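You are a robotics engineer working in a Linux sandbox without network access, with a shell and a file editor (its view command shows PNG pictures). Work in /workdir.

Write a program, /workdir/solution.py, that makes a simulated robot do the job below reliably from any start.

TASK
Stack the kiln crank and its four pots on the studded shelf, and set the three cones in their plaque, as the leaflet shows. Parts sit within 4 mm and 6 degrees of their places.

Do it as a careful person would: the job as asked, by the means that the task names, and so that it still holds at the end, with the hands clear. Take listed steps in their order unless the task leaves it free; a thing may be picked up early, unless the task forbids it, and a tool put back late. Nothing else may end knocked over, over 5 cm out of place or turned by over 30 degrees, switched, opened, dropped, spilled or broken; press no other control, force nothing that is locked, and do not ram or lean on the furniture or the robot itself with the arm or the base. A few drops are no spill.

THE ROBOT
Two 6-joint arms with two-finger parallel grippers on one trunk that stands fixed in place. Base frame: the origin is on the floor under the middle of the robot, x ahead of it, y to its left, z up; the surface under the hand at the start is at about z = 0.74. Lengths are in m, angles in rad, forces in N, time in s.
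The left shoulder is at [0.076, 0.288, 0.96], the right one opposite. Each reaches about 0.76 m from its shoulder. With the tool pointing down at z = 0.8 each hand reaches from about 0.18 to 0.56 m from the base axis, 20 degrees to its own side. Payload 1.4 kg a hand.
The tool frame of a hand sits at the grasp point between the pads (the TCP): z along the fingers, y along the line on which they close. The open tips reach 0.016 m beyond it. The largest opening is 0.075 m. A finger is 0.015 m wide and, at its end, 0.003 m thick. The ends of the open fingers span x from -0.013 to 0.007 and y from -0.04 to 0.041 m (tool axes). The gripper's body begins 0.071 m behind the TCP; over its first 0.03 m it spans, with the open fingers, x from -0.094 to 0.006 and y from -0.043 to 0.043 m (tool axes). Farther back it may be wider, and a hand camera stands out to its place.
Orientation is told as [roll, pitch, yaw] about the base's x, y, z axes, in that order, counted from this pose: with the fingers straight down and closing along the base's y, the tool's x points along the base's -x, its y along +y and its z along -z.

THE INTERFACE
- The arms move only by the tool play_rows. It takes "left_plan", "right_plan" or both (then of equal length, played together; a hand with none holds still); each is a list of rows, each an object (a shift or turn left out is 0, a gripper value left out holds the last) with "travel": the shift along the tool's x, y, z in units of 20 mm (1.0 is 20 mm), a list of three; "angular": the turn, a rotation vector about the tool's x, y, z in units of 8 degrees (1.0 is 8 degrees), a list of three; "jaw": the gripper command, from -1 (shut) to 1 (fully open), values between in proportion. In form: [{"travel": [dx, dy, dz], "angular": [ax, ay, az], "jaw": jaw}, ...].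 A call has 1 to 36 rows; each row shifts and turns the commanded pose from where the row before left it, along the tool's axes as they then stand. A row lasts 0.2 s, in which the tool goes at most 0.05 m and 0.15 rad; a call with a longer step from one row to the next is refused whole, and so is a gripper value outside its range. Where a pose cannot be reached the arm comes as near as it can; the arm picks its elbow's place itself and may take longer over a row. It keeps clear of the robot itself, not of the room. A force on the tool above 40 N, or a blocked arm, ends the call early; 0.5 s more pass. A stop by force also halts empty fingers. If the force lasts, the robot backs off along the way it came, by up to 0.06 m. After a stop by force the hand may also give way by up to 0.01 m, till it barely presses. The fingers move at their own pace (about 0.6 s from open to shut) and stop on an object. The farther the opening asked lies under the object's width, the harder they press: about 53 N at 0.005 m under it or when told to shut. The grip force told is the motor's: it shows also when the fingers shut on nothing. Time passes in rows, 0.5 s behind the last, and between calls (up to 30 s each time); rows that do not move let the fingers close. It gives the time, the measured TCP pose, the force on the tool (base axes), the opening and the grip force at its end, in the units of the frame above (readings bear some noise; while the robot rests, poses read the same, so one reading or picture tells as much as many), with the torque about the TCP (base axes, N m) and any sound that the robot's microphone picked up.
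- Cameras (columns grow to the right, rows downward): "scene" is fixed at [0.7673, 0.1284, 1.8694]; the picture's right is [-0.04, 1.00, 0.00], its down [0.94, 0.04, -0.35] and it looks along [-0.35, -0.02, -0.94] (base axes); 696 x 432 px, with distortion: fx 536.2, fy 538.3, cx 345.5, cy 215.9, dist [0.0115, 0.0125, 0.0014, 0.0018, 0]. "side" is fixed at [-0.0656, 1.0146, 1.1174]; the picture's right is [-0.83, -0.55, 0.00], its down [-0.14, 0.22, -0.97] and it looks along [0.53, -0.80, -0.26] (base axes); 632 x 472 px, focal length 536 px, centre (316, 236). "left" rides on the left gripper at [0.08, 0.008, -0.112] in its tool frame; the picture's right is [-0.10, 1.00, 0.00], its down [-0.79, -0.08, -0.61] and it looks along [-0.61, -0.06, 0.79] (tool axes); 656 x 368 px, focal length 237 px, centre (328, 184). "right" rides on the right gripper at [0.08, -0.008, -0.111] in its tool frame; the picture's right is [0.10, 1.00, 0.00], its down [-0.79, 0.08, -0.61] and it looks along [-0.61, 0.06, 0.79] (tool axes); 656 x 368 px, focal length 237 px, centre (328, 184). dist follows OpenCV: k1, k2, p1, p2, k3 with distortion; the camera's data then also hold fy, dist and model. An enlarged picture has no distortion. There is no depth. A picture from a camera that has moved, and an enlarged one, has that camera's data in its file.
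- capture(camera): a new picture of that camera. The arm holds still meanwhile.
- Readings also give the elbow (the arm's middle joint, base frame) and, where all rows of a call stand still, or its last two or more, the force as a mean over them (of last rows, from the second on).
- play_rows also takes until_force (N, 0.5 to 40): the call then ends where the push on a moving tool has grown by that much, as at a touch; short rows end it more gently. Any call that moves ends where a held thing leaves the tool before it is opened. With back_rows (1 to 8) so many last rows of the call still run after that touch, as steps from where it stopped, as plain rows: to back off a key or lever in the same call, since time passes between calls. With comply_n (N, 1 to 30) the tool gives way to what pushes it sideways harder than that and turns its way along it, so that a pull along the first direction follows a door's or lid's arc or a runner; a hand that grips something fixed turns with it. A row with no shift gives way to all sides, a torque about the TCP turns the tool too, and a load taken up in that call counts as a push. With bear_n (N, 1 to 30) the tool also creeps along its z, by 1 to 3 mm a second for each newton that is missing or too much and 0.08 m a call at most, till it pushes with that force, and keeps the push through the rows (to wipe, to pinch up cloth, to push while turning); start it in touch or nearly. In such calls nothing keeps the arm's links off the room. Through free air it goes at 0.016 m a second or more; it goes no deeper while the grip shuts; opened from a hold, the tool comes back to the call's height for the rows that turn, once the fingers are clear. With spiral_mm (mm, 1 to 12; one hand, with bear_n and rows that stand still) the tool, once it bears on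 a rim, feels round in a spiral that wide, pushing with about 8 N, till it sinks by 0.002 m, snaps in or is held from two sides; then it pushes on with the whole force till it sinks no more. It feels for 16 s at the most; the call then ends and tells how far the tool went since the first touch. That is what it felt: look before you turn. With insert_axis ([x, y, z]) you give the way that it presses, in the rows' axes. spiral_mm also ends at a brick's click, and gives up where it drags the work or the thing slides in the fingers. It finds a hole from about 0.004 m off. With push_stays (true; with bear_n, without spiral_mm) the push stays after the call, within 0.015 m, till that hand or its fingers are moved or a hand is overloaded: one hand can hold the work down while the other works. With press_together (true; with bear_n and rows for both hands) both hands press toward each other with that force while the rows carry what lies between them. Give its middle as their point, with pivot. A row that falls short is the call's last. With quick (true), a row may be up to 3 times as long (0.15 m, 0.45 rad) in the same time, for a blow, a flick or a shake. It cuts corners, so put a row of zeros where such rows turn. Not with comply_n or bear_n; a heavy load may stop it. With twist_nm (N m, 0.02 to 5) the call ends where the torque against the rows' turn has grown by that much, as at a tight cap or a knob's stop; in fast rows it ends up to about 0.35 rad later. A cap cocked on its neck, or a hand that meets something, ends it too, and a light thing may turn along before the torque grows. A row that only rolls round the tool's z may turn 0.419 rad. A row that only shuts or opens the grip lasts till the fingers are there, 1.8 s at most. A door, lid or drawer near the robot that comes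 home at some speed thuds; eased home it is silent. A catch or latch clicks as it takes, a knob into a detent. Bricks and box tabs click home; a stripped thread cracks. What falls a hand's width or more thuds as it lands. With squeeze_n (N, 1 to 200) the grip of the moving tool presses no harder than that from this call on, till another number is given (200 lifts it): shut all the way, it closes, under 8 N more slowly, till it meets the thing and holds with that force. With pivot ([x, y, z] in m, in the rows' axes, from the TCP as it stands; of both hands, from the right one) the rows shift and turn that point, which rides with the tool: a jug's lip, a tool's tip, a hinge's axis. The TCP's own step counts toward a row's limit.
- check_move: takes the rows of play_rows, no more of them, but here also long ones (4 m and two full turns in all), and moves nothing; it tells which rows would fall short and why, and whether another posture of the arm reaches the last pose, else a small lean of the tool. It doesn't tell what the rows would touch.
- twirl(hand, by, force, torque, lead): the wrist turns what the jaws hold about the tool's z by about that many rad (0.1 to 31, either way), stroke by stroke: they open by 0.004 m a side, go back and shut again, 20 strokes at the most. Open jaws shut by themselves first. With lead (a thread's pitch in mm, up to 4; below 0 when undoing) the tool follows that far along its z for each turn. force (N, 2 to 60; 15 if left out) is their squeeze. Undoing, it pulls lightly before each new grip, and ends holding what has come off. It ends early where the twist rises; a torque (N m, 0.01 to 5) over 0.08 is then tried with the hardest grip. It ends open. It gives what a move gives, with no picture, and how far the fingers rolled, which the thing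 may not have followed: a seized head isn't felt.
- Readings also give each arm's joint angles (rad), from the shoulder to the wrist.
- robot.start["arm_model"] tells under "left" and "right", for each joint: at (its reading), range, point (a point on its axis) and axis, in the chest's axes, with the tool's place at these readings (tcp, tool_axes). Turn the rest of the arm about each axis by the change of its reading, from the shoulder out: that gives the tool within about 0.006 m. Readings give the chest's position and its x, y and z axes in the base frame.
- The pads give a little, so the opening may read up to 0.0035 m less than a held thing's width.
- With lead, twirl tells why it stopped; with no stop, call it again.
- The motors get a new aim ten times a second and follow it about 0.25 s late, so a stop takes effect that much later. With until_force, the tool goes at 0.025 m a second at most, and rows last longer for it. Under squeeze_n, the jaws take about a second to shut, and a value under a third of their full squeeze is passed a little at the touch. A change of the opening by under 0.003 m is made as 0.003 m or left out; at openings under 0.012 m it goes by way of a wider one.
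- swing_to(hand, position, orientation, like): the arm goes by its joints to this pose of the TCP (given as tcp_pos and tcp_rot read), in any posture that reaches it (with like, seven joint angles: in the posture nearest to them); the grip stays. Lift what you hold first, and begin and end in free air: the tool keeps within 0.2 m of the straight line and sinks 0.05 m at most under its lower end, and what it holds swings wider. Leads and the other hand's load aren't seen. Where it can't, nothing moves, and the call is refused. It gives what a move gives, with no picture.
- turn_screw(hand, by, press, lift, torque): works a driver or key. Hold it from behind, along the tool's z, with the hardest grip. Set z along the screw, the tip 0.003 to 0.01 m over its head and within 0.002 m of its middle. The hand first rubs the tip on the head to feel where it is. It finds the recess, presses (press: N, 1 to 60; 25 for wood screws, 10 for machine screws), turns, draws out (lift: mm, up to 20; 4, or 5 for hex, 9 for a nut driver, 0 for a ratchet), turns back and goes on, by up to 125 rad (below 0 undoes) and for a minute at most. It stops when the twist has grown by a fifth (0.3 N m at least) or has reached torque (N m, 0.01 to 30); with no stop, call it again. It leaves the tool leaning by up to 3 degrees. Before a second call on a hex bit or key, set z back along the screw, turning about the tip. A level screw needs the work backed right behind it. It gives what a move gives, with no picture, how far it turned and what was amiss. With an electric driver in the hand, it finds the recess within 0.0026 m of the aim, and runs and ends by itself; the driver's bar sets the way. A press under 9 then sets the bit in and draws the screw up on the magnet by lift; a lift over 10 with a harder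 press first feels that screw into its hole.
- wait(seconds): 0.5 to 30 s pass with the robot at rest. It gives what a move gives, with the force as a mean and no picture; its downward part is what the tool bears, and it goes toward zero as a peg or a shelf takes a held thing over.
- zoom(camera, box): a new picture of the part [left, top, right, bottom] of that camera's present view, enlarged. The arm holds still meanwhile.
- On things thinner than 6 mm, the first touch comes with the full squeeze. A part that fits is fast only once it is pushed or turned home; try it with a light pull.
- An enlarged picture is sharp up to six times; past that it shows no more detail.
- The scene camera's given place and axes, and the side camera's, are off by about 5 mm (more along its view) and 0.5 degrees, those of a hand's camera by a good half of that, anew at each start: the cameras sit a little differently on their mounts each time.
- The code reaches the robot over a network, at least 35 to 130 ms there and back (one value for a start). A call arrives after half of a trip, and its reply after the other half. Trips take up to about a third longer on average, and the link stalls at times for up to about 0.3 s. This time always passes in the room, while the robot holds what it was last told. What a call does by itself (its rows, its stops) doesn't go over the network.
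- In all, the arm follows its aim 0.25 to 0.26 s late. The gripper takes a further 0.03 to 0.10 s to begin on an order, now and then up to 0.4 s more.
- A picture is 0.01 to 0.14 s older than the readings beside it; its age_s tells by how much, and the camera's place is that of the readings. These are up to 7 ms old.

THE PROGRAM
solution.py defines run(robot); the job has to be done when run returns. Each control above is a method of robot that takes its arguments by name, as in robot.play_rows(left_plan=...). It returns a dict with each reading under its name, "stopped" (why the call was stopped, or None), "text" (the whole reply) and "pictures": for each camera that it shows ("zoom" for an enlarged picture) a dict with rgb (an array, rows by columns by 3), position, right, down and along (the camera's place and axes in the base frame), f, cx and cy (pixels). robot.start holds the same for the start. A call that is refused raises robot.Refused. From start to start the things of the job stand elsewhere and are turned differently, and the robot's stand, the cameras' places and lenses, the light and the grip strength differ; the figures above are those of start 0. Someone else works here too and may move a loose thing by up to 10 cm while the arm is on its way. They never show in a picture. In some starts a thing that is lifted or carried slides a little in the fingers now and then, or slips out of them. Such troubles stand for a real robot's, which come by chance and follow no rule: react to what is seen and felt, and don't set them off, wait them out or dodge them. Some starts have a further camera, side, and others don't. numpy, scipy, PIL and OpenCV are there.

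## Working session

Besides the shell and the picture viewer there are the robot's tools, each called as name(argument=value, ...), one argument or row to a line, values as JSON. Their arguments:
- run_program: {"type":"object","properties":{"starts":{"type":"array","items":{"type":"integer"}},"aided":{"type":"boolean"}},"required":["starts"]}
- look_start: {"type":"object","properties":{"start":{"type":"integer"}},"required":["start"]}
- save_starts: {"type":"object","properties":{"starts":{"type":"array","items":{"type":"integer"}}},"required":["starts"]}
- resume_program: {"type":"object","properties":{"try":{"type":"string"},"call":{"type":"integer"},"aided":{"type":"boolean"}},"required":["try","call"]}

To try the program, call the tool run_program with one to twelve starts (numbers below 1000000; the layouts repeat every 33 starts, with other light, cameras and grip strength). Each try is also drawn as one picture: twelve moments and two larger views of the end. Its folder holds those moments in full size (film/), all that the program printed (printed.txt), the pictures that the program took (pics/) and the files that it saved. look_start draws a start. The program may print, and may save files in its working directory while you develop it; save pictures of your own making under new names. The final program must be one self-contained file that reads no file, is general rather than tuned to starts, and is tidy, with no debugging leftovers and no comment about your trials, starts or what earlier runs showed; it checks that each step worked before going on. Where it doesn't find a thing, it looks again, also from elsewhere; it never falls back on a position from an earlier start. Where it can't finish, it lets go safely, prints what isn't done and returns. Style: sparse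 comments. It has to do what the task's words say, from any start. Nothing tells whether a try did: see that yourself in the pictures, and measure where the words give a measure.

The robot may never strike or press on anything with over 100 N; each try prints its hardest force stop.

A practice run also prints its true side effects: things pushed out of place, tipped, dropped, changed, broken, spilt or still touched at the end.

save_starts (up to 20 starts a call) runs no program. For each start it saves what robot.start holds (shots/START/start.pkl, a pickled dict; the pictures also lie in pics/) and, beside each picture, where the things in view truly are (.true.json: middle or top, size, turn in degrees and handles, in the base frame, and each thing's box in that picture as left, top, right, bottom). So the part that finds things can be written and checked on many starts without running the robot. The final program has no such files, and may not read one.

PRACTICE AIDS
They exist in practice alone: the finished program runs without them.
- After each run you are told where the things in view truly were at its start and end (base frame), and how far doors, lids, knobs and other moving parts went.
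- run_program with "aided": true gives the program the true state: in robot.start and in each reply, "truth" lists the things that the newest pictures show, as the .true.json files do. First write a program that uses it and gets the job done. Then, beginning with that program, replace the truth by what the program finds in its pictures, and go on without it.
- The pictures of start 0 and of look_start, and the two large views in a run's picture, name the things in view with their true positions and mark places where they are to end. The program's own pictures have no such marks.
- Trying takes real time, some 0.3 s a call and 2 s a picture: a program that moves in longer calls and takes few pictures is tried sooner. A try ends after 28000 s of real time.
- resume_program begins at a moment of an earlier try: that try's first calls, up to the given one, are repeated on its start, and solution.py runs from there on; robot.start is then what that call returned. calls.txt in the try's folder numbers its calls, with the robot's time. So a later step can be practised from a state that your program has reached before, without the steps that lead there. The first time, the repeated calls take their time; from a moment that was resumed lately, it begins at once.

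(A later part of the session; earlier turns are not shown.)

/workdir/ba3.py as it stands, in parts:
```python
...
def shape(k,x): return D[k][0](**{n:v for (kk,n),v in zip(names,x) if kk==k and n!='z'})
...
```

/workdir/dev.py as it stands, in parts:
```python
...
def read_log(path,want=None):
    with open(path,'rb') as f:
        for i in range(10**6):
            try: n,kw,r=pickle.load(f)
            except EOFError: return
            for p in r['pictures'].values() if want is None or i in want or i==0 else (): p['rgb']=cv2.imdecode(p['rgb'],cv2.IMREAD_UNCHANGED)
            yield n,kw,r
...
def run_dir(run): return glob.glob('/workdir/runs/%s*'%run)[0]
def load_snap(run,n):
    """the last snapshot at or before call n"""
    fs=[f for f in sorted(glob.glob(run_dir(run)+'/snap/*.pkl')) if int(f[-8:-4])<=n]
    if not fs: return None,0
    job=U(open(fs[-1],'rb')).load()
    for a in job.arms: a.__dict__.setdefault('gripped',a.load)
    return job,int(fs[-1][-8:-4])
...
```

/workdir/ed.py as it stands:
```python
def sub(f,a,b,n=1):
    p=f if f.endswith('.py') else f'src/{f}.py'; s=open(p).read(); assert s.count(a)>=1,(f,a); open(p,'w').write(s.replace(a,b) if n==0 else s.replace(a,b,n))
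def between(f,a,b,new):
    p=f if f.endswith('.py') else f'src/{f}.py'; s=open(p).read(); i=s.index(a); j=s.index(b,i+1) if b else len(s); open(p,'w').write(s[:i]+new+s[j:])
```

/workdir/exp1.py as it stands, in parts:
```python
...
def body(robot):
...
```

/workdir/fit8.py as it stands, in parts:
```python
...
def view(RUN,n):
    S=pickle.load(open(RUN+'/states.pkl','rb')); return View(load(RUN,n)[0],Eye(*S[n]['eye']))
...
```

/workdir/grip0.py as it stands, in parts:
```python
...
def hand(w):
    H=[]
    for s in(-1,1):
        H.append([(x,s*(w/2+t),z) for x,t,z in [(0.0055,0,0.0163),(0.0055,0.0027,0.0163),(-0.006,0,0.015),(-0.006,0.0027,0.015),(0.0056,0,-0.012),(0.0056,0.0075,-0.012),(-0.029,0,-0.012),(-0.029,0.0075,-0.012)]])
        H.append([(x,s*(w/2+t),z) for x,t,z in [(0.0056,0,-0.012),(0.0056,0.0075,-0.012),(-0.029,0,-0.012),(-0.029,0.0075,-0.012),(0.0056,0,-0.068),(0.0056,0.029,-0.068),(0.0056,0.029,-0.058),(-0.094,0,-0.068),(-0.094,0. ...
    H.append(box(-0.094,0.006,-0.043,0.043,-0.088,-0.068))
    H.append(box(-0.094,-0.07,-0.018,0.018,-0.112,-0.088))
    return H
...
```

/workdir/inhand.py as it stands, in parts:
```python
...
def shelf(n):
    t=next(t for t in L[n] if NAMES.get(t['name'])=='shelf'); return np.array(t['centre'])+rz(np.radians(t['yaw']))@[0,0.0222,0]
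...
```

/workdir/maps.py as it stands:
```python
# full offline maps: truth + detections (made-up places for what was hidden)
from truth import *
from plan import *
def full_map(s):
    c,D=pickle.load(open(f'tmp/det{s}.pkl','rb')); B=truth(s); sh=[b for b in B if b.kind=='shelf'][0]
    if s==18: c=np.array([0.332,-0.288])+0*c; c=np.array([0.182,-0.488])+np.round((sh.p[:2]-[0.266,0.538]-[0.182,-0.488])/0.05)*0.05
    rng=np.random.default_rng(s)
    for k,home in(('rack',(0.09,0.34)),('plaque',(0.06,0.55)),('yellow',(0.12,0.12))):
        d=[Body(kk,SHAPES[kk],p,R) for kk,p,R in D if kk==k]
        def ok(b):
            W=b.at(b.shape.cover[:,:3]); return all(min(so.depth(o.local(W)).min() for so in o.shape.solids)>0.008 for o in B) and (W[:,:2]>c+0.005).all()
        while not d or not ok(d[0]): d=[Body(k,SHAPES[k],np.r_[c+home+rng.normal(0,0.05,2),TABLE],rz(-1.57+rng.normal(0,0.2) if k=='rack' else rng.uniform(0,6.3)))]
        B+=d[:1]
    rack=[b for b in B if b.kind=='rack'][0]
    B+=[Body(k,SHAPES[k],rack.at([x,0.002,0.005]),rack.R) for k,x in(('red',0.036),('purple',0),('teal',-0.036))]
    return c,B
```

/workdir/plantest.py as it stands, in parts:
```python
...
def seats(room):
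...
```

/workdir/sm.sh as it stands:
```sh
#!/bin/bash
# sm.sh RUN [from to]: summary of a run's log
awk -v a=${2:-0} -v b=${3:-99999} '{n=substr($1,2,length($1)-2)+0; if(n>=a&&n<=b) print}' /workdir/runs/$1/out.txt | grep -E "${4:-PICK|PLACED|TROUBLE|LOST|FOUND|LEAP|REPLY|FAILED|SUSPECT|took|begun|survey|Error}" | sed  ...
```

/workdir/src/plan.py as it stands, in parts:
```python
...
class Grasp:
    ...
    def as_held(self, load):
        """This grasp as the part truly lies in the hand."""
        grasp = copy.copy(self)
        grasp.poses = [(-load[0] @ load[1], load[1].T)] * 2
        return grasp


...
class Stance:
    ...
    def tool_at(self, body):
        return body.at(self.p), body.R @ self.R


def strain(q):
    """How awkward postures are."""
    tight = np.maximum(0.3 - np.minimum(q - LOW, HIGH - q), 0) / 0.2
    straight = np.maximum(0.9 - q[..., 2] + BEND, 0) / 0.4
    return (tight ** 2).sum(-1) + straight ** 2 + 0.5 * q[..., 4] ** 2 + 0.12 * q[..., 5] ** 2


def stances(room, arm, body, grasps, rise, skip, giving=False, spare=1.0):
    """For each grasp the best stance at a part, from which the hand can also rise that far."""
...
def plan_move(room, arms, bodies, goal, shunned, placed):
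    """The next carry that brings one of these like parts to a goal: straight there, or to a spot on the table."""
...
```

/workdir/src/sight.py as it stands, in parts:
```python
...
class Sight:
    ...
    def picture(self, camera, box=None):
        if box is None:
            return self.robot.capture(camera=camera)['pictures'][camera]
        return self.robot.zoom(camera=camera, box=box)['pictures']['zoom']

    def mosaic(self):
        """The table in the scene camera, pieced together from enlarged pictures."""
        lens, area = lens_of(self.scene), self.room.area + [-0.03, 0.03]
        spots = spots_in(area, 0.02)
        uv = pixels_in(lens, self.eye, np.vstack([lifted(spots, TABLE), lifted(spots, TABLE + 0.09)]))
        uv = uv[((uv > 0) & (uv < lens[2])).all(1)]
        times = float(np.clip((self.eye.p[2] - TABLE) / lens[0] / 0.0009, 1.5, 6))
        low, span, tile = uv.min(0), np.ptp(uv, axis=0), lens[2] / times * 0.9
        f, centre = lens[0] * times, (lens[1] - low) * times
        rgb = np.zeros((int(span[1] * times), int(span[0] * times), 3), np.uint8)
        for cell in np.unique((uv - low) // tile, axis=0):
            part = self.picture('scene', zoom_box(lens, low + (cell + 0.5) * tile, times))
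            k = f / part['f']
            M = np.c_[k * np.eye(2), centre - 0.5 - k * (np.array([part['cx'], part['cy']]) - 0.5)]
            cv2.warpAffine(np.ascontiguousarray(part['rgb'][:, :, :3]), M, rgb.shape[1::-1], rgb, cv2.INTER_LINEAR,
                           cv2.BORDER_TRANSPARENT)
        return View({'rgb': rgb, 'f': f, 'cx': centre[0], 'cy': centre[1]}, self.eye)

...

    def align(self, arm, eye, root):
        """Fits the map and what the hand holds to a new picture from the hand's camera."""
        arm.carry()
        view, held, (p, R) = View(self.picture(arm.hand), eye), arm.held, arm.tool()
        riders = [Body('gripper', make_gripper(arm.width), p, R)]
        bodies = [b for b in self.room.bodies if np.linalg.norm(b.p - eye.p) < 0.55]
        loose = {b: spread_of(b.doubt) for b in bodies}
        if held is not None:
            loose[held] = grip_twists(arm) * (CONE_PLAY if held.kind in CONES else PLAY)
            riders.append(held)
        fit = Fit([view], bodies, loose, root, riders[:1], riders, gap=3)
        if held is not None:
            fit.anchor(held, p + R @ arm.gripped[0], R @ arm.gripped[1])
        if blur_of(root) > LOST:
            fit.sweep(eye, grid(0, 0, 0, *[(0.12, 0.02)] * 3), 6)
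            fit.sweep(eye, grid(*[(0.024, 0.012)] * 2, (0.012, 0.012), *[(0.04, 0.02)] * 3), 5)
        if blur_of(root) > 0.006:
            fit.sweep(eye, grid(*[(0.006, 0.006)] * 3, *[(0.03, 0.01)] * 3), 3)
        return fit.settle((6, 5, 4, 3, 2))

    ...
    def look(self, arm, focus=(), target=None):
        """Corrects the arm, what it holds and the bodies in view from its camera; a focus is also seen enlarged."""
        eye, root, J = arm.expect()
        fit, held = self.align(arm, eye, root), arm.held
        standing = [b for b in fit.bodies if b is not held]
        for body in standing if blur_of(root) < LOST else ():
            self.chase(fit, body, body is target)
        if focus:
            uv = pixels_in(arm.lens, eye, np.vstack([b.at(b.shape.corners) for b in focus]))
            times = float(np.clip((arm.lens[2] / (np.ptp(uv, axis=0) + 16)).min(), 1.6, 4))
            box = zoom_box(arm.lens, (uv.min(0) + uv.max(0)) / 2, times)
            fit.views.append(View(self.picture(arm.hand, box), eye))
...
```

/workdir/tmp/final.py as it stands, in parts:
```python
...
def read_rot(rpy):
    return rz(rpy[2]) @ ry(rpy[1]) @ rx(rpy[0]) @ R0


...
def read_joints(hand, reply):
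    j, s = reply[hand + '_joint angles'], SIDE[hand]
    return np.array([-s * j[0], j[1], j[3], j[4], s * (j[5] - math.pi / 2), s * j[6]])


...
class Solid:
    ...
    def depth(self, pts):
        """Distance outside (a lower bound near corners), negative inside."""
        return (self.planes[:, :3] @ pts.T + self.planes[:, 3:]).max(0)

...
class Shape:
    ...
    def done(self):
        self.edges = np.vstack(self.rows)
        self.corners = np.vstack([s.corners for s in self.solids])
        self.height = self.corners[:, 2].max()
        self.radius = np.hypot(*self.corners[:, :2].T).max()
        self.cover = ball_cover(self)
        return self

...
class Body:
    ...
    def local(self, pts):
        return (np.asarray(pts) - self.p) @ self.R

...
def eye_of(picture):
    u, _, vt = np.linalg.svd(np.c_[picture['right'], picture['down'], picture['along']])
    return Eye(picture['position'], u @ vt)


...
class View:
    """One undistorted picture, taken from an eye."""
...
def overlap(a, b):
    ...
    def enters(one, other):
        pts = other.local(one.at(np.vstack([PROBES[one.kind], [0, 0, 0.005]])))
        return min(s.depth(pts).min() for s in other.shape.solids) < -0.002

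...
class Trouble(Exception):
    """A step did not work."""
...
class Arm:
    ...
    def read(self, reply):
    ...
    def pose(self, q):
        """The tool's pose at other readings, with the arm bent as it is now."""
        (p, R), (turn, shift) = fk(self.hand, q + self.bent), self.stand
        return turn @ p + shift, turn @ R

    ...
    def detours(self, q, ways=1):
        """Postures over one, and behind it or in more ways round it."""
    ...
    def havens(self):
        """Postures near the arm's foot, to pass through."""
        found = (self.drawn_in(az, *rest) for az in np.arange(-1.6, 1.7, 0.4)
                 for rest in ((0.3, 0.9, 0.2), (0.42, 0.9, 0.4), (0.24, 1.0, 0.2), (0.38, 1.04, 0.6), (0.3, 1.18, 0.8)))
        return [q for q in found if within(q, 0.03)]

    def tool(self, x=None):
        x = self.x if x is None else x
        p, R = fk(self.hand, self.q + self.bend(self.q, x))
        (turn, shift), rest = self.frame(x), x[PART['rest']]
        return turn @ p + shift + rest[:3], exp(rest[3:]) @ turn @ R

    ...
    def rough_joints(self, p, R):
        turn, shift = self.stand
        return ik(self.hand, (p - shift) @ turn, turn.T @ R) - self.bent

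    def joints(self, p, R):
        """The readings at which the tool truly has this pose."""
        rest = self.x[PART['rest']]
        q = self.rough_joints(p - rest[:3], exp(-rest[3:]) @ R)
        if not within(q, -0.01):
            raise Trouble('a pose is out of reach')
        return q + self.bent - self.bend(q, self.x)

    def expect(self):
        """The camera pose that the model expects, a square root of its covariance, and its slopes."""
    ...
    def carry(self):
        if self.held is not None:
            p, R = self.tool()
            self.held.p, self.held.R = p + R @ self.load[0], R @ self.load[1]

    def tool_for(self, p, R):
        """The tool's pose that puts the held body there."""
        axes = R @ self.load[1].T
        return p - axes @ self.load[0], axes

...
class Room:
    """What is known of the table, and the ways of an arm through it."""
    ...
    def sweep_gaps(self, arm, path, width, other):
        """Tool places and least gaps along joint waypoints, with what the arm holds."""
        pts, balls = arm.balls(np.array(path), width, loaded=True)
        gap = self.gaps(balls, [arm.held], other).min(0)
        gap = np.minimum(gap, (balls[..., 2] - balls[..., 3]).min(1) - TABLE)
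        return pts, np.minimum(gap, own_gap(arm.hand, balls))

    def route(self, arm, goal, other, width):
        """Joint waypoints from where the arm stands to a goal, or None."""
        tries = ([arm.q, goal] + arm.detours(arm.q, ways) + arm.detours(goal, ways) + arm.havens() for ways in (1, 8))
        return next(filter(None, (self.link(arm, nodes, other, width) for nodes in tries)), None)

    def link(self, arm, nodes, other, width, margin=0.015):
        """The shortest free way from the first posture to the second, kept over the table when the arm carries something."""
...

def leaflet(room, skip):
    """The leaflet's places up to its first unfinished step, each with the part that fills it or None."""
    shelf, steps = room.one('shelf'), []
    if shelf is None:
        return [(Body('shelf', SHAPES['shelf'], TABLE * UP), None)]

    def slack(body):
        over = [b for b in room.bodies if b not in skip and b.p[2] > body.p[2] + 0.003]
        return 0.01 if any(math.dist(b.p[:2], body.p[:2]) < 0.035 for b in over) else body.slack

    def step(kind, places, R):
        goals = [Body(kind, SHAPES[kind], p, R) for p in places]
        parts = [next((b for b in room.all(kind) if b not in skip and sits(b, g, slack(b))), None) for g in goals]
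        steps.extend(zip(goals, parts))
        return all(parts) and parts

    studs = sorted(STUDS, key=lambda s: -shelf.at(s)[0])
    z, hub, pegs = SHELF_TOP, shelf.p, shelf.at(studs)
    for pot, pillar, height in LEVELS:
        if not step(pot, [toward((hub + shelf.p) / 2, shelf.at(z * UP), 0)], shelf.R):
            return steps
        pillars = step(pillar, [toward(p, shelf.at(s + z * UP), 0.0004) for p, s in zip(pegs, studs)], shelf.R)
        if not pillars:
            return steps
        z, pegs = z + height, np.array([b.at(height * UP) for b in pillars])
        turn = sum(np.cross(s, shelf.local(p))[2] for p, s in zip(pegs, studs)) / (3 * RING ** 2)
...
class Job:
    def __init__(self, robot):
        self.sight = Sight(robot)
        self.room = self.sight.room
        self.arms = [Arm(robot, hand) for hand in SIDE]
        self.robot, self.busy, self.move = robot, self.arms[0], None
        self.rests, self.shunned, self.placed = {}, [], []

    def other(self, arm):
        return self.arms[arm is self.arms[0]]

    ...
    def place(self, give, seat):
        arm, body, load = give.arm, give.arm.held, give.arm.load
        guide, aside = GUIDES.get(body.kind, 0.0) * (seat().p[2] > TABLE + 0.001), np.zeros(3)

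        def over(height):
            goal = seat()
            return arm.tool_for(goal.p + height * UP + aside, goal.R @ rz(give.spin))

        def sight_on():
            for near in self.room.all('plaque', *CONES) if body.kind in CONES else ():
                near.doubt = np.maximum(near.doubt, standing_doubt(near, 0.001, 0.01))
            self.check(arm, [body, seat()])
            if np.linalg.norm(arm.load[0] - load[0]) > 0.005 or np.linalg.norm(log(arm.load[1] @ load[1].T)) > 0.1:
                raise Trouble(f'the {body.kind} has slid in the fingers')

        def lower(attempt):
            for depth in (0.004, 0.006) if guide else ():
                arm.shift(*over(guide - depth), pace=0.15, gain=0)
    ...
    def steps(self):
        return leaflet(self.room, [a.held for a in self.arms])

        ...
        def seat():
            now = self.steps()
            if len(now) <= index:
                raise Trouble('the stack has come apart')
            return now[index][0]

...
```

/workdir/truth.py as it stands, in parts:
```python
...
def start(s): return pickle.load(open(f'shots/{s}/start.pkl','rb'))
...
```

```bash
cd /workdir && sleep 10; tail -2 tmp/pt_a.txt; cat > plantest2.py <<'E'
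exec(open('plantest.py').read().split('for s in map')[0])
for s in map(int,sys.argv[1:]):
    class Rb: start=start(s)
    arms=[Arm(Rb,'left'),Arm(Rb,'right')]; c,B=full_map(s); room=Room(c); room.bodies=B; done=[]; msg=''; n=0
    for goal,rise in seats(room):
        for i in range(3):
            m=plan_move(room,arms,[b for b in room.all(goal.kind) if b not in done],goal,[],[])
            if m is None: msg+=' **'+goal.kind; break
            es=[]
            for st,b in((m.take,m.body),(m.give,m.goal)):
                p,R=st.tool_at(b); es.append(st.arm.rough_joints(p+np.array([0,0.035])[:,None]*UP,R)[:,2].min()-BEND)
            n+=1; m.body.p,m.body.R=m.goal.p,m.goal.R; g=m.take.grasp
            if min(es)<0.62: msg+=' %s%d%s%d%s:%.2f/%.2f'%(goal.kind[:2],len(done),m.take.arm.hand[0].upper(),round(math.degrees(math.acos(-g.poses[1][1][2,2]))),'p'*(g.width==0.0108),*es)
            if m.goal is goal: done.append(m.body); break
    print(s,n,msg,flush=True)
E
(python plantest2.py 0 1 2 3 4 5 6 7 8 9 10 11 12 13 14 15 16 > tmp/pt_a.txt 2>&1 &) ; timeout 570 python plantest2.py 17 18 19 20 21 22 23 24 25 26 27 28 29 30 31 32 > tmp/pt_b.txt 2>&1; sleep 8; cat tmp/pt_a.txt tmp/pt_b.txt
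```

```text
15 21 4s  pl>L10:0+0 plL30:0+9
16 22 3s  pi>R20:0+0 pl>L0:0+0 plL30:0+8
0 23  sh11L54:0.58/1.09
1 20 
2 22  sh11L54:2.18/0.47 ye15R54:1.71/0.40
3 20 
4 20 
5 21 
6 21  ta2L65:0.57/1.88 gr10R54:1.19/0.56 sh12L46:0.50/1.32 te18L35:1.36/0.51
7 22 
8 21 
9 22 
10 20  sh13R54:1.40/0.54 ye15R54:2.11/0.43
11 23 
12 20  sh11L54:0.57/1.27
13 23  ta1L65:1.66/0.55 pi5R54:1.37/0.59 sh6L65p:1.44/0.59 se9L50:1.73/0.58 gr10R54:1.76/0.37 sh11L65p:2.16/0.36 se14L50:1.03/0.49 ye15L54:1.93/0.51
14 23 
15 21  pl16L30:1.87/0.58
16 22  sh13L54:0.62/1.79
17 20 
18 23  pi5L46:0.47/1.29
19 21  bl0R50:1.35/0.50 pi5R54:0.69/0.56 sh13R54:0.92/0.61
20 20 
21 22  bl0R59:0.88/0.61 pi5L54:0.38/1.46
22 20 
23 21 
24 21  gr10R41:2.35/0.52
25 20 
26 21  pl16R28:1.61/0.42
27 21 
28 22 
29 21  gr10R54:2.52/0.35
30 22 
31 20  gr10L46:0.45/1.66
32 22  pi5R54:1.21/0.51 sh11L54:1.08/0.55
```

```bash
cd /workdir && python - <<'E'
from ed import *
sub('plan',"straight ** 2 + 0.5","straight ** 2 + straight ** 6 + 0.5")
E
(python plantest2.py 0 1 2 3 4 5 6 7 8 9 10 11 12 13 14 15 16 > tmp/pt_a.txt 2>&1 &) ; timeout 570 python plantest2.py 17 18 19 20 21 22 23 24 25 26 27 28 29 30 31 32 > tmp/pt_b.txt 2>&1; sleep 8; cat tmp/pt_a.txt tmp/pt_b.txt | grep :; cat lag3.py; ./sm.sh 017_start6 600 800 "." | grep -v "shift miss" | head -90
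```

```text
0 23  sh11L54:0.58/1.09
6 21  ta2L65:0.57/1.88 gr10R54:1.19/0.56 sh12L46:0.50/1.32 te18L35:1.36/0.51
10 21  sh13R54:1.40/0.54
13 24  pi5R54:1.37/0.59 sh6L65p:1.44/0.59 se9L50:1.73/0.58 sh11L65p:2.16/0.36 se14L50:1.03/0.49 ye15L54:1.81/0.51
16 22  sh13L54:0.62/1.79
19 22  sh13R54:0.92/0.61
21 23  bl0R59:0.88/0.61
32 22  pi5R54:1.21/0.51
import pickle,sys,glob; from devlib import *
from scipy.optimize import least_squares
R=[r for r in pickle.load(open(glob.glob('runs/%s*/rec.pkl'%sys.argv[1])[0],'rb')) if not r[0].startswith(('idle','go'))]
a0,a1,q0,q1=(np.array([r[k] for r in R])*1000 for k in (1,2,3,4))
for j in range(6):
    res=lambda x:np.clip(q0[:,j],a1[:,j]-x[0]-x[1],a1[:,j]-x[0]+x[1])-q1[:,j]
    s=least_squares(res,[0,1.5]); print(j,s.x.round(1),'rms',s.fun.std().round(2),'carry-lag rms',((a1-q1)-(a0-q0))[:,j].std().round(2))
f=lambda v:''.join('%6.1f'%x for x in v)
for k,r in enumerate(R):
    if r[0] in('j1','j2'): print(r[0],'cmd',f((a1-a0)[k,1:4]),' moved',f((q1-q0)[k]),' lag',f((a1-q1)[k]))
[601] look l [-0.1 -0.1 -0.6 -0.7 -2.1 -0.2] 0.77/1862 plaque [-0.1 -0.1 0.9 1.4 1.3 2.4] 0.71/526 4s
[604] look l [-0.4 -0.1 0. -0.6 0.1 0.3] 0.71/1604 plaque [0.8 0.1 1.6 4.6 -24.1 0.2] 0.55/606 4s
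[610] settle [-0. -1.1 1.3] in 6
[615] look l [-0.3 -0.5 -0.2 -0.2 -0.3 -0.2] 0.70/1591 plaque [0.1 0. 0.8 1.8 2.2 -0.2] 0.65/620 7s
[620] settle [-0.6 -0. -1. ] in 5
[622] release at [585.2 4.5 755.5] force [-1.2 1.5 1.1]
[626] look l [0.2 -0.2 -0.1 -1.4 -1.3 0.2] 0.84/2005 plaque [0.6 0. 0. 0. 0. 0.6] 0.79/719 8s
[626] PLACED plaque [2.5 0. 0. ] vs shelf [1.9 -102.2 16. ] yaw -0.1 t=1359
[626] PICK red right [421. -129.4 745.1] -> [557.8 5.2 761.1] tilt 41 pt [0. -1.5 42. ] cost 0.5+0.3
[633] look r [0. 1.5 0.8 -1. -0.3 1.5] 0.88/2346 red [-0.2 1.4 0. 0. 0. -1.5] 0.93/226 13s
[634] settle [1. -1.1 0.9] in 0
[637] look r [0.1 0.1 -0. 0.7 -0.6 -0.7] 0.86/2367 red [-0. 1.1 0. 0. 0. -2.2] 0.90/234 9s
[638] settle [0.9 0.1 0.3] in 1
[639] grip 8.1 24.7
[642] look r [0. -0.5 0. 0.3 1.2 -1.9] 0.89/2127 red [-0.4 1.3 0.1 0.7 4.4 5.3] 0.92/181 10s
[645] look r [0. -0.7 -0.3 1.1 -2.5 0.1] 0.86/2601 red [0.5 1.3 0.1 2. 1.1 5.4] 0.92/141 9s
[648] look r [-0.2 0.1 -0.2 0.1 -0.1 0.1] 0.85/2539 red [0.5 1.2 0.1 0.6 -1.8 7. ] 0.92/155 5s
[649] settle [-0.3 -0.6 -0.6] in 1
[653] release at [557.2 4.5 760.1] force [0.6 0.3 -0.1]
[657] look r [-0.1 -0.2 0.2 0.2 -0.5 -0.3] 0.87/2629 red [-0.2 -1.4 0. 0. 0. 11.6] 0.94/229 8s
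[657] PLACED red [-1.3 -1.9 0. ] vs shelf [-27.1 -101.2 21.1] yaw 0.9 t=1468
[657] PICK teal left [410.9 -57.9 745.1] -> [584.1 5.3 761.1] tilt 35 pt [0. -1.5 42. ] cost 0.2+4.9
[664] look l [0.6 -0.5 -0.3 0.7 -0.5 -0.9] 0.91/1210 teal [0.1 -0.5 0. 0. 0. 24.3] 0.92/218 4s
[665] settle [-1. -0.8 0.2] in 0
[668] look l [0.1 -0.1 0.4 1.2 -0.3 -0.3] 0.83/1004 teal [0. -0.6 0. 0. 0. 9.6] 0.89/231 4s
[669] settle [-0.5 0. -0.6] in 1
[670] grip 8.1 31.5
[673] look l [-0.1 -0.3 -0.2 -0. 0.2 -0.4] 0.90/705 teal [0.1 -0. 0.1 1.7 -3.8 -3.2] 0.93/174 4s
[673] TROUBLE the left arm has no free way
[675] TROUBLE the left arm has no free way
[677] TROUBLE the left arm has no free way
[682] look l [0.1 -0.3 0.3 0.1 0.3 -0. ] 0.86/950 teal [0.6 -0. 0.1 2.8 -18.2 -7.9] 0.96/133 3s
[685] look l [0.7 0.4 0.2 -0.3 0.7 1.2] 0.81/886 teal [0.6 -0. 0.1 3. -18.6 -5.3] 0.95/153 5s
[686] settle [0.1 -0.4 -0.1] in 1
[688] release at [392.6 -7.8 740.2] force [-0.2 0.4 1.3]
[692] look l [-0.6 -0.4 -0.4 0.3 0.7 -0.4] 0.84/1164 teal [-0.7 1.1 0. 0. 0. -0.1] 0.89/302 4s
[692] PLACED teal [-192.3 -12. -21.1] vs shelf [-191.6 -103.9 0. ] yaw 34.2 t=1670
[692] PICK teal right [391.8 -6.7 740. ] -> [584.2 6.2 761.1] tilt 59 pt [0. -1.5 42. ] cost 2.1+6.4
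[699] look r [0.6 -0.1 0.2 0.2 2. -1.4] 0.80/2543 teal [-1. -1.5 0. 0. 0. -9.3] 0.92/327 10s
[700] settle [0.4 0.2 0.2] in 0
[703] look r [0.7 0.3 0.6 0.5 2.3 1.8] 0.75/2741 teal [-0. -0.4 0. 0. 0. 1.5] 0.97/314 10s
[704] settle [0.5 0.3 0.7] in 1
[705] grip 8.1 34.8
[708] LEAP teal [3.6 3. 0.8] [4.5 -5.2 -0.6] 0.84->0.97/198
[708] look r [-0.3 -0.4 -0.1 0.4 0.1 -1.1] 0.86/2391 teal [-0.3 0.1 0.1 8.5 6.8 -7.8] 0.97/198 9s
[711] look r [-0.2 -0.1 0.1 -1. 1. -0.6] 0.86/2217 teal [0.1 0.3 -0.1 -0.4 0.2 0.4] 0.94/156 6s
[714] look r [0.5 0.4 0.2 0.5 1.2 0.8] 0.85/2211 teal [0.2 0.2 -0.1 -1.8 -1. 1. ] 0.94/190 7s
[717] settle [-0.2 -0.5 -0.2] in 3
[722] look r [0.4 -0.6 -0.6 -1.7 2.6 -0.3] 0.81/2200 teal [0.2 0.2 -0.1 -3.6 -2.2 0.9] 0.94/190 8s
[727] settle [0.6 -0.2 0.2] in 5
[729] release at [380.7 4.6 739.9] force [0. -0.5 0.2]
[732] LEAP teal [-3.2 -2.4 0. ] [0. 0. 5.9] 0.87->0.95/85
[733] look r [-0.4 -0.1 -0.3 1.3 -1.2 -0.1] 0.84/2084 teal [0.4 0. 0. 0. 0. 23.4] 0.88/326 12s
[733] PLACED teal [-207.4 -3.7 -21.1] vs shelf [-203.1 -94.6 0. ] yaw 41.0 t=1775
[733] PICK yellow right [581.3 105.4 942. ] -> [577.6 105.7 942. ] tilt 65 pt [0. 0. 23.5] cost 0.2+0.1
[737] look r [-0.2 -0.3 -0.4 -0.3 -0.9 -0. ] 0.78/1193 yellow [-1. -0.6 0. 0. 0. 0. ] 0.69/489 2s
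[738] settle [-0.4 0.2 0.9] in 0
[741] look r [0.3 -0.4 0.4 0.1 0.1 -0.5] 0.83/1230 yellow [0. 0. 0. 0. 0. 0.] 0.86/325 3s
[742] settle [-0. 0.9 -1. ] in 1
[743] grip 54.9 25.4
[746] look r [-0.3 -0.3 -0.2 -0.2 0.2 -0.2] 0.88/834 yellow [0.5 0.5 0.9 12.2 -15.9 0.2] 0.89/385 4s
[749] look r [0.1 0. 0.2 0.1 -0.2 0.3] 0.85/1168 yellow [0.6 0.5 0.9 12.7 -16. 0.1] 0.90/307 3s
[752] look r [-0.4 0.4 -0.1 -0.6 0.1 0. ] 0.87/1391 yellow [0.6 0.5 0.9 12.5 -16. 0.2] 0.90/368 3s
[754] settle [0.2 0.9 1.3] in 2
[756] release at [578.9 106.4 941.9] force [-1.9 -1.1 -0.3]
[760] look r [-0.3 -0. 0.2 0.5 -0.7 0.1] 0.85/1180 yellow [0.3 0.1 0. 0. 0. 0. ] 0.81/382 2s
[760] PLACED yellow [1.5 0.9 0. ] vs shelf [3.6 0.3 202. ] yaw 0.0 t=1817
[760] PICK teal right [376.8 2.4 740. ] -> [584.5 6.4 761.1] tilt 59 pt [0. -1.5 42. ] cost 2.1+6.4
[765] look r [-0.3 0.4 0.1 1. 0.4 -0.2] 0.88/2133 teal [0. -0.3 0. 0. 0. -61.2] 0.95/326 6s
[766] settle [0.2 -0.1 -0.6] in 0
[769] look r [1. -0.2 0.4 0.1 2.3 0.4] 0.79/2440 teal [0.2 -0.3 0. 0. 0. -20.1] 0.97/315 10s
[770] settle [0.4 0.3 0.4] in 1
[771] grip 8.1 32.1
[774] LEAP teal [3.7 3.4 0.6] [4.7 -5. -0.6] 0.78->0.93/191
[774] look r [-0.5 -0.1 -0.4 0.5 -0.7 -0.3] 0.88/2487 teal [-0.2 0.2 -0. 6.5 6.4 -8.5] 0.93/191 10s
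[777] look r [-0.2 0.2 -0.1 -0.8 0.2 -0.1] 0.88/2454 teal [0.4 0.4 -0. 1.9 2.4 -6. ] 0.97/152 6s
[780] look r [0.4 -0.2 0.2 0.4 0.9 0.4] 0.86/2216 teal [0.3 0.3 -0. 0.9 1.2 -6.9] 0.96/181 5s
[783] settle [0.5 -0.1 0.6] in 3
[785] release at [380.9 4.7 740.5] force [-0.6 -0.6 0.4]
[789] look r [-0.3 -0.1 -0.2 0.5 0.3 -0.4] 0.88/1996 teal [-2.5 -2.4 0. 0. 0. 0.1] 0.96/326 7s
[789] PLACED teal [-207. -4.7 -21.1] vs shelf [-202.6 -94.8 0. ] yaw 41.0 t=1899
[789] PICK teal right [377.5 1.7 740. ] -> [583.9 6.3 761.1] tilt 59 pt [0. -1.5 42. ] cost 2.1+6.4
[793] look r [0.2 -0.2 0.3 1. 0. -1.1] 0.85/2151 teal [-0.2 -0.2 0. 0. 0. 1.2] 0.96/328 6s
[794] settle [0.3 0.6 0.2] in 0
[797] look r [0.7 0. 0.7 -0.9 1.8 1.4] 0.79/2435 teal [0.4 -0.2 0. 0. 0. 11.6] 0.97/314 9s
[798] settle [0.9 0.6 1.1] in 1
[799] grip 8.1 34.6
```

```bash
cd /workdir && cat > t.py <<'E'
import dev; from dev import *
job,n=load_snap('017_start6',673); print(n)
room=job.room; arm=[a for a in job.arms if a.held][0]; body=arm.held; move=job.move
steps=job.steps(); idx=next(k for k,(_,p) in enumerate(steps) if p is None); goal=steps[idx][0]
g=move.take.grasp.as_held(arm.load)
give=list(stances(room,arm,goal,[g],RISE,[body],True,0.0).values())[0]
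q=arm.joints(*arm.tool_for(goal.p+RISE*UP,goal.R@rz(give.spin)))
np.set_printoptions(precision=3)
print(arm.q,q,room.corner,arm.pose(arm.q)[0],arm.pose(q)[0], job.other(arm).tool()[0])
nodes=[arm.q,q]+arm.detours(q,8)
at,gap=room.sweep_gaps(arm,nodes,arm.width,job.other(arm)); print(np.c_[at,gap])
pts,balls=arm.balls(q[None],arm.width,True)
for b in room.bodies:
    if b is body: continue
    d=np.min([s.depth(b.local(balls[0,:,:3])) for s in b.shape.solids],0)-balls[0,:,3]
    if d.min()<0.02: print(b.kind,b.p,d.min(),d.argmin(),HAND_BALLS)
for s in room.fixed:
    d=s.depth(balls[0,:,:3])-balls[0,:,3]; print(d.min(),d.argmin())
print(room.route(arm,q,job.other(arm),arm.width))
E
python t.py
```

```text
673
[-0.71   0.651  1.628  0.344 -0.392 -0.505] [-0.569  1.057  0.85   0.685  0.337  0.642] [ 0.33  -0.446] [ 0.41  -0.055  0.828] [0.581 0.004 0.838] [ 0.037 -0.604  1.184]
[[ 0.41  -0.055  0.828  0.017]
 [ 0.581  0.004  0.838  0.009]
 [ 0.581  0.004  0.868  0.009]
 [ 0.529  0.034  0.858 -0.015]
 [ 0.52   0.039  0.908 -0.006]
 [ 0.511  0.044  0.978  0.001]
 [ 0.459  0.074  0.878  0.011]
 [ 0.523 -0.012  0.858  0.017]
 [ 0.513 -0.014  0.908  0.02 ]
 [ 0.504 -0.017  0.978  0.02 ]
 [ 0.446 -0.033  0.878  0.02 ]
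 [ 0.551 -0.048  0.858  0.02 ]
 [ 0.611  0.057  0.858 -0.021]
 [ 0.615  0.065  0.908 -0.023]
 [ 0.65   0.126  0.878 -0.018]
 [ 0.565  0.062  0.858 -0.027]
 [ 0.562  0.072  0.908 -0.019]
 [ 0.56   0.082  0.978 -0.009]
 [ 0.544  0.139  0.878 -0.02 ]]
setter [0.58  0.105 0.93 ] 0.009236550653651712 94 103
setter [0.58  0.105 0.878] 0.008850550754395448 94 103
pink [0.58  0.107 0.838] 0.017355310535610534 66 103
green [0.579 0.107 0.89 ] 0.007791400667939001 77 103
short [0.518 0.067 0.838] 0.011859113040166784 94 103
short [0.518 0.067 0.89 ] 0.012394001010839803 94 103
red [0.557 0.004 0.761] 0.011819713299576335 119 103
0.42287285679658415 105
0.4078728567965842 105
0.11367462576411609 39
0.14338432886841623 126
0.40498042884137603 115
0.047906096979878396 118
0.12246902160554361 115
None
```

```bash
cd /workdir && cat > t.py <<'E'
import dev; from dev import *
import sys
np.set_printoptions(precision=2)
for run in ('017_start1','017_start3'):
    L=list(read_log(run_dir(run)+'/log.pkl',want=()))
    st=L[0][2]; cam={}
    for h in SIDE:
        e=eye_of(st['pictures'][h]); p,R=np.array(st[h+'_tcp_pos']),read_rot(st[h+'_tcp_rot']); cam[h]=(R.T@(e.p-p),R.T@e.R)
    def tool(pic,h):
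        e=eye_of(pic); R=e.R@cam[h][1].T; return e.p-R@cam[h][0],R
    rd=lambda r,h:(np.array(r[h+'_tcp_pos']),read_rot(r[h+'_tcp_rot']))
    d=lambda a,b:np.r_[a[0]-b[0],log(a[1]@b[1].T)]*1000
    rows=[];rows2=[];rows3=[];rows4=[]
    for i in range(1,len(L)-2):
        n,kw,r=L[i]
        if n=='capture' and L[i-1][0]=='play_rows':
            h=kw['camera']; A=rd(L[i-1][2],h); B=tool(r['pictures'][h],h); rows.append(d(B,A))
            if L[i+1][0]=='zoom': rows2.append(d(tool(L[i+1][2]['pictures']['zoom'],h),B))
            q=read_joints(h,L[i-1][2]); rows4.append(d(fk(h,q),A))
            k=i+1+(L[i+1][0]=='zoom')
            if L[k][0]=='play_rows' and 'squeeze_n' in L[k][1]: rows3.append(np.r_[d(B,A),d(rd(L[k][2],h),A)])
    for name,x in(('pic-reply',rows),('zoom-pic',rows2),('fk-reply',rows4)):
        x=np.array(x); print(name,len(x),'mean',x.mean(0),'sd',x.std(0),'mad',1.48*np.median(abs(x-np.median(x,0)),0))
    print(np.array(rows3)); print(r.keys() if 0 else '', L[5][2]['pictures'].get('zoom',{}).keys())
    print({k:v for k,v in st['pictures']['left'].items() if k!='rgb'})
E
python t.py
```

```text
pic-reply 258 mean [ 0.29 -0.   -0.07 -0.04  0.08 -0.69] sd [0.47 0.68 1.92 3.68 2.55 0.98] mad [0.34 0.35 0.26 0.76 0.88 0.84]
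zoom-pic 132 mean [ -3.61  -7.36   1.18  -1.7   -0.91 -10.35] sd [ 41.15  84.17  13.73  19.79  11.42 118.44] mad [0.01 0.01 0.15 0.07 0.15 0.08]
fk-reply 258 mean [-0.    0.02  0.04 -0.05 -0.06  0.07] sd [0.27 0.31 0.35 0.91 1.15 1.03] mad [0.26 0.3  0.33 0.92 1.16 1.09]
[[ 0.27  0.11  0.04 -0.52 -0.41  0.75  0.2   0.1   0.3  -0.04 -1.    2.  ]
 [ 0.25 -0.03 -0.08 -0.81 -0.47 -1.53  0.1   0.   -0.4  -1.21 -1.6   0.  ]
 [ 0.98  0.28  0.41 -0.54 -2.04 -1.18  0.9   0.4   0.2   0.97 -0.24  2.  ]]
 dict_keys(['position', 'right', 'down', 'along', 'f', 'cx', 'cy', 'age_s', 'rgb'])
{'position': array([0.22, 0.41, 1.07]), 'right': array([0.1 , 1.  , 0.01]), 'down': array([ 0.79, -0.08,  0.61]), 'along': array([ 0.6 , -0.05, -0.8 ]), 'f': 237.3, 'cx': 328.0, 'cy': 184.0, 'age_s': 0.024}
pic-reply 130 mean [ 0.23  0.07 -0.27 -1.71 -0.17 -0.47] sd [0.3  0.34 0.48 1.18 1.05 0.95] mad [0.28 0.25 0.52 1.12 0.94 0.96]
zoom-pic 124 mean [-2.94 -9.1   1.27 -4.82 -2.02 -7.51] sd [ 32.45 100.81  14.16  53.71  22.78  83.26] mad [0.01 0.01 0.06 0.1  0.14 0.1 ]
fk-reply 130 mean [ 0.01 -0.02 -0.01  0.   -0.02 -0.04] sd [0.3  0.31 0.42 0.85 1.21 1.1 ] mad [0.35 0.3  0.41 0.84 1.21 1.19]
[]
 dict_keys(['position', 'right', 'down', 'along', 'f', 'cx', 'cy', 'age_s', 'rgb'])
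{'position': array([0.19, 0.07, 1.07]), 'right': array([ 0.1 ,  0.99, -0.01]), 'down': array([ 0.79, -0.07,  0.61]), 'along': array([ 0.61, -0.07, -0.79]), 'f': 237.3, 'cx': 328.0, 'cy': 184.0, 'age_s': 0.042}
```

```bash
cd /workdir && python - <<'E'
from ed import *
# route fallback
sub('room',"""        tries = ([arm.q, goal] + arm.detours(arm.q, ways) + arm.detours(goal, ways) + arm.havens() for ways in (1, 8))
        return next(filter(None, (self.link(arm, nodes, other, width) for nodes in tries)), None)

    def link(self, arm, nodes, other, width, margin=0.015):""","""        for ways, margin in ((1, 0.015), (8, 0.015), (8, 0.007)):
            nodes = [arm.q, goal] + arm.detours(arm.q, ways) + arm.detours(goal, ways) + arm.havens()
            path = self.link(arm, nodes, other, width, margin)
            if path:
                return path
        return None

    def link(self, arm, nodes, other, width, margin):""")
# overlap
sub('find',"pts = other.local(one.at(np.vstack([PROBES[one.kind], [0, 0, 0.005]])))","pts = other.local(one.at(np.vstack([PROBES[one.kind]] + [0.005 * UP] * (one.kind in POTS))))")
# steady picture
sub('sight',"""    def mosaic(self):""","""    def steady_picture(self, arm):
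        \"\"\"A picture from a hand's camera, taken once the arm has stopped creeping.\"\"\"
        for _ in range(3):
            picture, (p, R) = self.picture(arm.hand), fk(arm.hand, arm.q)
            if np.linalg.norm(p + R @ arm.camera[0] - picture['position']) < 0.002:
                break
            arm.read(self.robot.wait(seconds=1))
        return picture

    def mosaic(self):""")
sub('sight',"""    def align(self, arm, eye, root):
        \"\"\"Fits the map and what the hand holds to a new picture from the hand's camera.\"\"\"
        arm.carry()
        view, held, (p, R) = View(self.picture(arm.hand), eye), arm.held, arm.tool()""","""    def align(self, arm, view, root):
        \"\"\"Fits the map and what the hand holds to a view from the hand's camera.\"\"\"
        arm.carry()
        eye, held, (p, R) = view.eye, arm.held, arm.tool()""")
sub('sight',"""        eye, root, J = arm.expect()
        fit, held = self.align(arm, eye, root), arm.held""","""        picture = self.steady_picture(arm)
        eye, root, J = arm.expect()
        fit, held = self.align(arm, View(picture, eye), root), arm.held""")
# stud order
sub('job',"def leaflet(room, skip):","def leaflet(room, studs, skip):")
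sub('job',"    studs = sorted(STUDS, key=lambda s: -shelf.at(s)[0])\n","")
sub('job',"""        return leaflet(self.room, [a.held for a in self.arms])""","""        shelf = self.room.one('shelf')
        if shelf is not None and self.studs is None:
            self.studs = sorted(STUDS, key=lambda s: -shelf.at(s)[0])
        return leaflet(self.room, self.studs, [a.held for a in self.arms])""")
sub('job',"self.robot, self.busy, self.move = robot, self.arms[0], None","self.robot, self.busy, self.move, self.studs = robot, self.arms[0], None, None")
sub('job',"arm, body, load = give.arm, give.arm.held, give.arm.load\n","arm, body, load, planned = give.arm, give.arm.held, give.arm.load, seat().p\n")
sub('job',"""                raise Trouble(f'the {body.kind} has slid in the fingers')
""","""                raise Trouble(f'the {body.kind} has slid in the fingers')
            if np.linalg.norm(seat().p - planned) > 0.008:
                raise Trouble(f'the place for the {body.kind} has shifted')
""")
E
./sm.sh 017_start7 0 330 "." | sed -n '/PICK setter/,/PLACED setter/p' | tail -42
```

```text
[175] PICK setter left [388.4 514. 740. ] -> [463.1 111.1 826. ] tilt 10 pt [0. 44. 6.] cost 0.0+0.1
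[181] look l [0.4 0.2 -0.3 -1.6 1.5 -0.1] 0.97/983 setter [-0. -1.1 0. 0. 0. -0.9] 0.97/559 5s
[182] shift miss [-0.1 0.3 0.4] [-1.1 -2.4 0.7] F [-2.4 -1.4 1.1]
[182] settle [-0.1 0.3 0.4] in 0
[183] shift miss [-0.5 1.4 -0.6] [-3.2 0.1 1.6] F [1.5 1. -0.8]
[185] look l [-0.1 0.4 -0. -1.5 1.1 0. ] 0.96/875 setter [0.1 -0.1 0. 0. 0. 1.5] 0.95/511 5s
[186] shift miss [0.6 0.4 0.6] [0.6 -5.6 2.5] F [-0.6 -0.9 0.7]
[186] settle [0.6 0.4 0.6] in 1
[187] grip 21.5 42.7
[188] shift miss [2.3 1.6 1.9] [7.8 -10.2 1.7] F [1.4 1.4 -2.9]
[190] look l [0.2 -0.3 0.3 -0.4 0.2 0. ] 0.93/815 setter [0.2 0.3 -0.4 5.3 0. 3. ] 0.88/410 5s
[193] look l [0.1 -0.3 -0.2 0.5 0.7 -0.6] 0.88/2544 setter [0.3 -0.3 -0.4 -1.3 -5.1 3.7] 0.86/386 7s
[194] shift miss [-0.4 -0.3 1.5] [-2.2 -0.1 2.3] F [-2.3 2.3 -1.7]
[196] look l [0.3 0.5 0.1 -0.6 0.2 1.3] 0.87/2591 setter [0.3 -0.3 -0.4 -1.3 -4.8 3. ] 0.87/383 6s
[197] shift miss [-0.6 1.1 -0.4] [-3.8 3.5 1.3] F [0. 0.3 0.1]
[198] shift miss [0.8 0.8 0.9] [-6. -1.2 2.6] F [1.5 -2. -2.6]
[199] shift miss [-1. 0.3 -1.8] [0.7 1.5 -0.5] F [4. -2.9 -1.6]
[200] shift miss [0.7 -0.3 1. ] [-0.3 0.1 -0.2] F [0.4 -0.2 -0.9]
[200] settle [0.7 -0.3 1. ] in 4
[201] shift miss [0.3 -0.7 1.4] [-1.4 -3.1 1.6] F [-4.5 0.9 -2. ]
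[202] shift miss [0.3 -0.4 -0.2] [-0.9 -1.3 1. ] F [-0.5 -0.3 -1.6]
[203] shift miss [-1. 0.1 -0.3] [1.9 5.5 0.3] F [-0.1 0.4 -0.8]
[204] shift miss [-1.7 -0. -2. ] [1.1 6. 1. ] F [0.3 0.8 2.1]
[204] release at [464.9 110.5 826.2] force [0.3 0.8 2.1]
[206] shift miss [-0.8 -0.4 -0.6] [0.7 4.1 3.4] F [-0.9 0.1 -0.8]
[208] look l [0.3 0.2 0.1 -0.4 -0.2 -0.1] 0.87/2632 setter [-1. -0.1 0. 0. 0. -0.2] 0.88/550 8s
[208] PLACED setter [0.5 -0.6 0. ] vs shelf [0.6 0.9 86. ] yaw -0.6 t=540
```

```bash
cd /workdir && cat drift.py moves.py; for r in 1 2 3 5 6; do python drift.py 017_start$r; done 2>&1 | tail -90
```

```text
# drift.py RUN...: small true moves of resting things (same height, 1.4..30 mm), with the call interval
import sys,re,numpy as np; from dev import read_log,run_dir; from truth import NAMES
for run in sys.argv[1:]:
    last={}; picks=[(int(m[1]),m[2]) for m in (re.match(r'\[(\d+)\] PICK (\w+)',l) for l in open(run_dir(run)+'/out.txt')) if m]
    for i,(n,kw,r) in enumerate(read_log(run_dir(run)+'/log.pkl',())):
        if not r['pictures']: continue
        doing=([k for c,k in picks if c<i] or [''])[-1]
        for t in r.get('truth') or []:
            k=NAMES.get(t['name']); c=np.array(t['centre'])*1000; L=last.setdefault(k,[])
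            d=[np.linalg.norm(c-x[0]) for x in L]; j=int(np.argmin(d)) if d else -1
            if d and d[j]<12:
                if d[j]>2.1 and k!=doing and abs(c[2]-L[j][0][2])<1.5: print(run,L[j][1],'-',i,k,L[j][0].round().tolist(),(c-L[j][0]).round().tolist(),'while',doing)
                L[j]=[c,i]
            else: L.append([c,i])
# moves.py RUN [a b] [kind]: when things truly changed place (from the truth beside pictures), other than big carries
import sys,numpy as np; from dev import read_log,run_dir; from truth import NAMES
run=sys.argv[1]; a,b=map(int,sys.argv[2:4]); kinds=sys.argv[4].split(',') if len(sys.argv)>4 else None; last={}
for i,(n,kw,r) in enumerate(read_log(run_dir(run)+'/log.pkl',())):
    if i>b: break
    T=r.get('truth') or []
    if not r['pictures']: continue
    for t in T:
        k=NAMES.get(t['name']); c=np.array(t['centre'])*1000
        if kinds and k not in kinds: continue
        L=last.setdefault(k,[]); d=[np.linalg.norm(c-x[0]) for x in L]
        if d and min(d)<1.5: L[int(np.argmin(d))][1]=i; continue
        if i>=a: print(i,k,c.round().tolist(),'yaw',t['yaw'],'nearest old',(L[int(np.argmin(d))][0].round().tolist(),'last seen',L[int(np.argmin(d))][1]) if d else '')
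        L.append([c,i])
```

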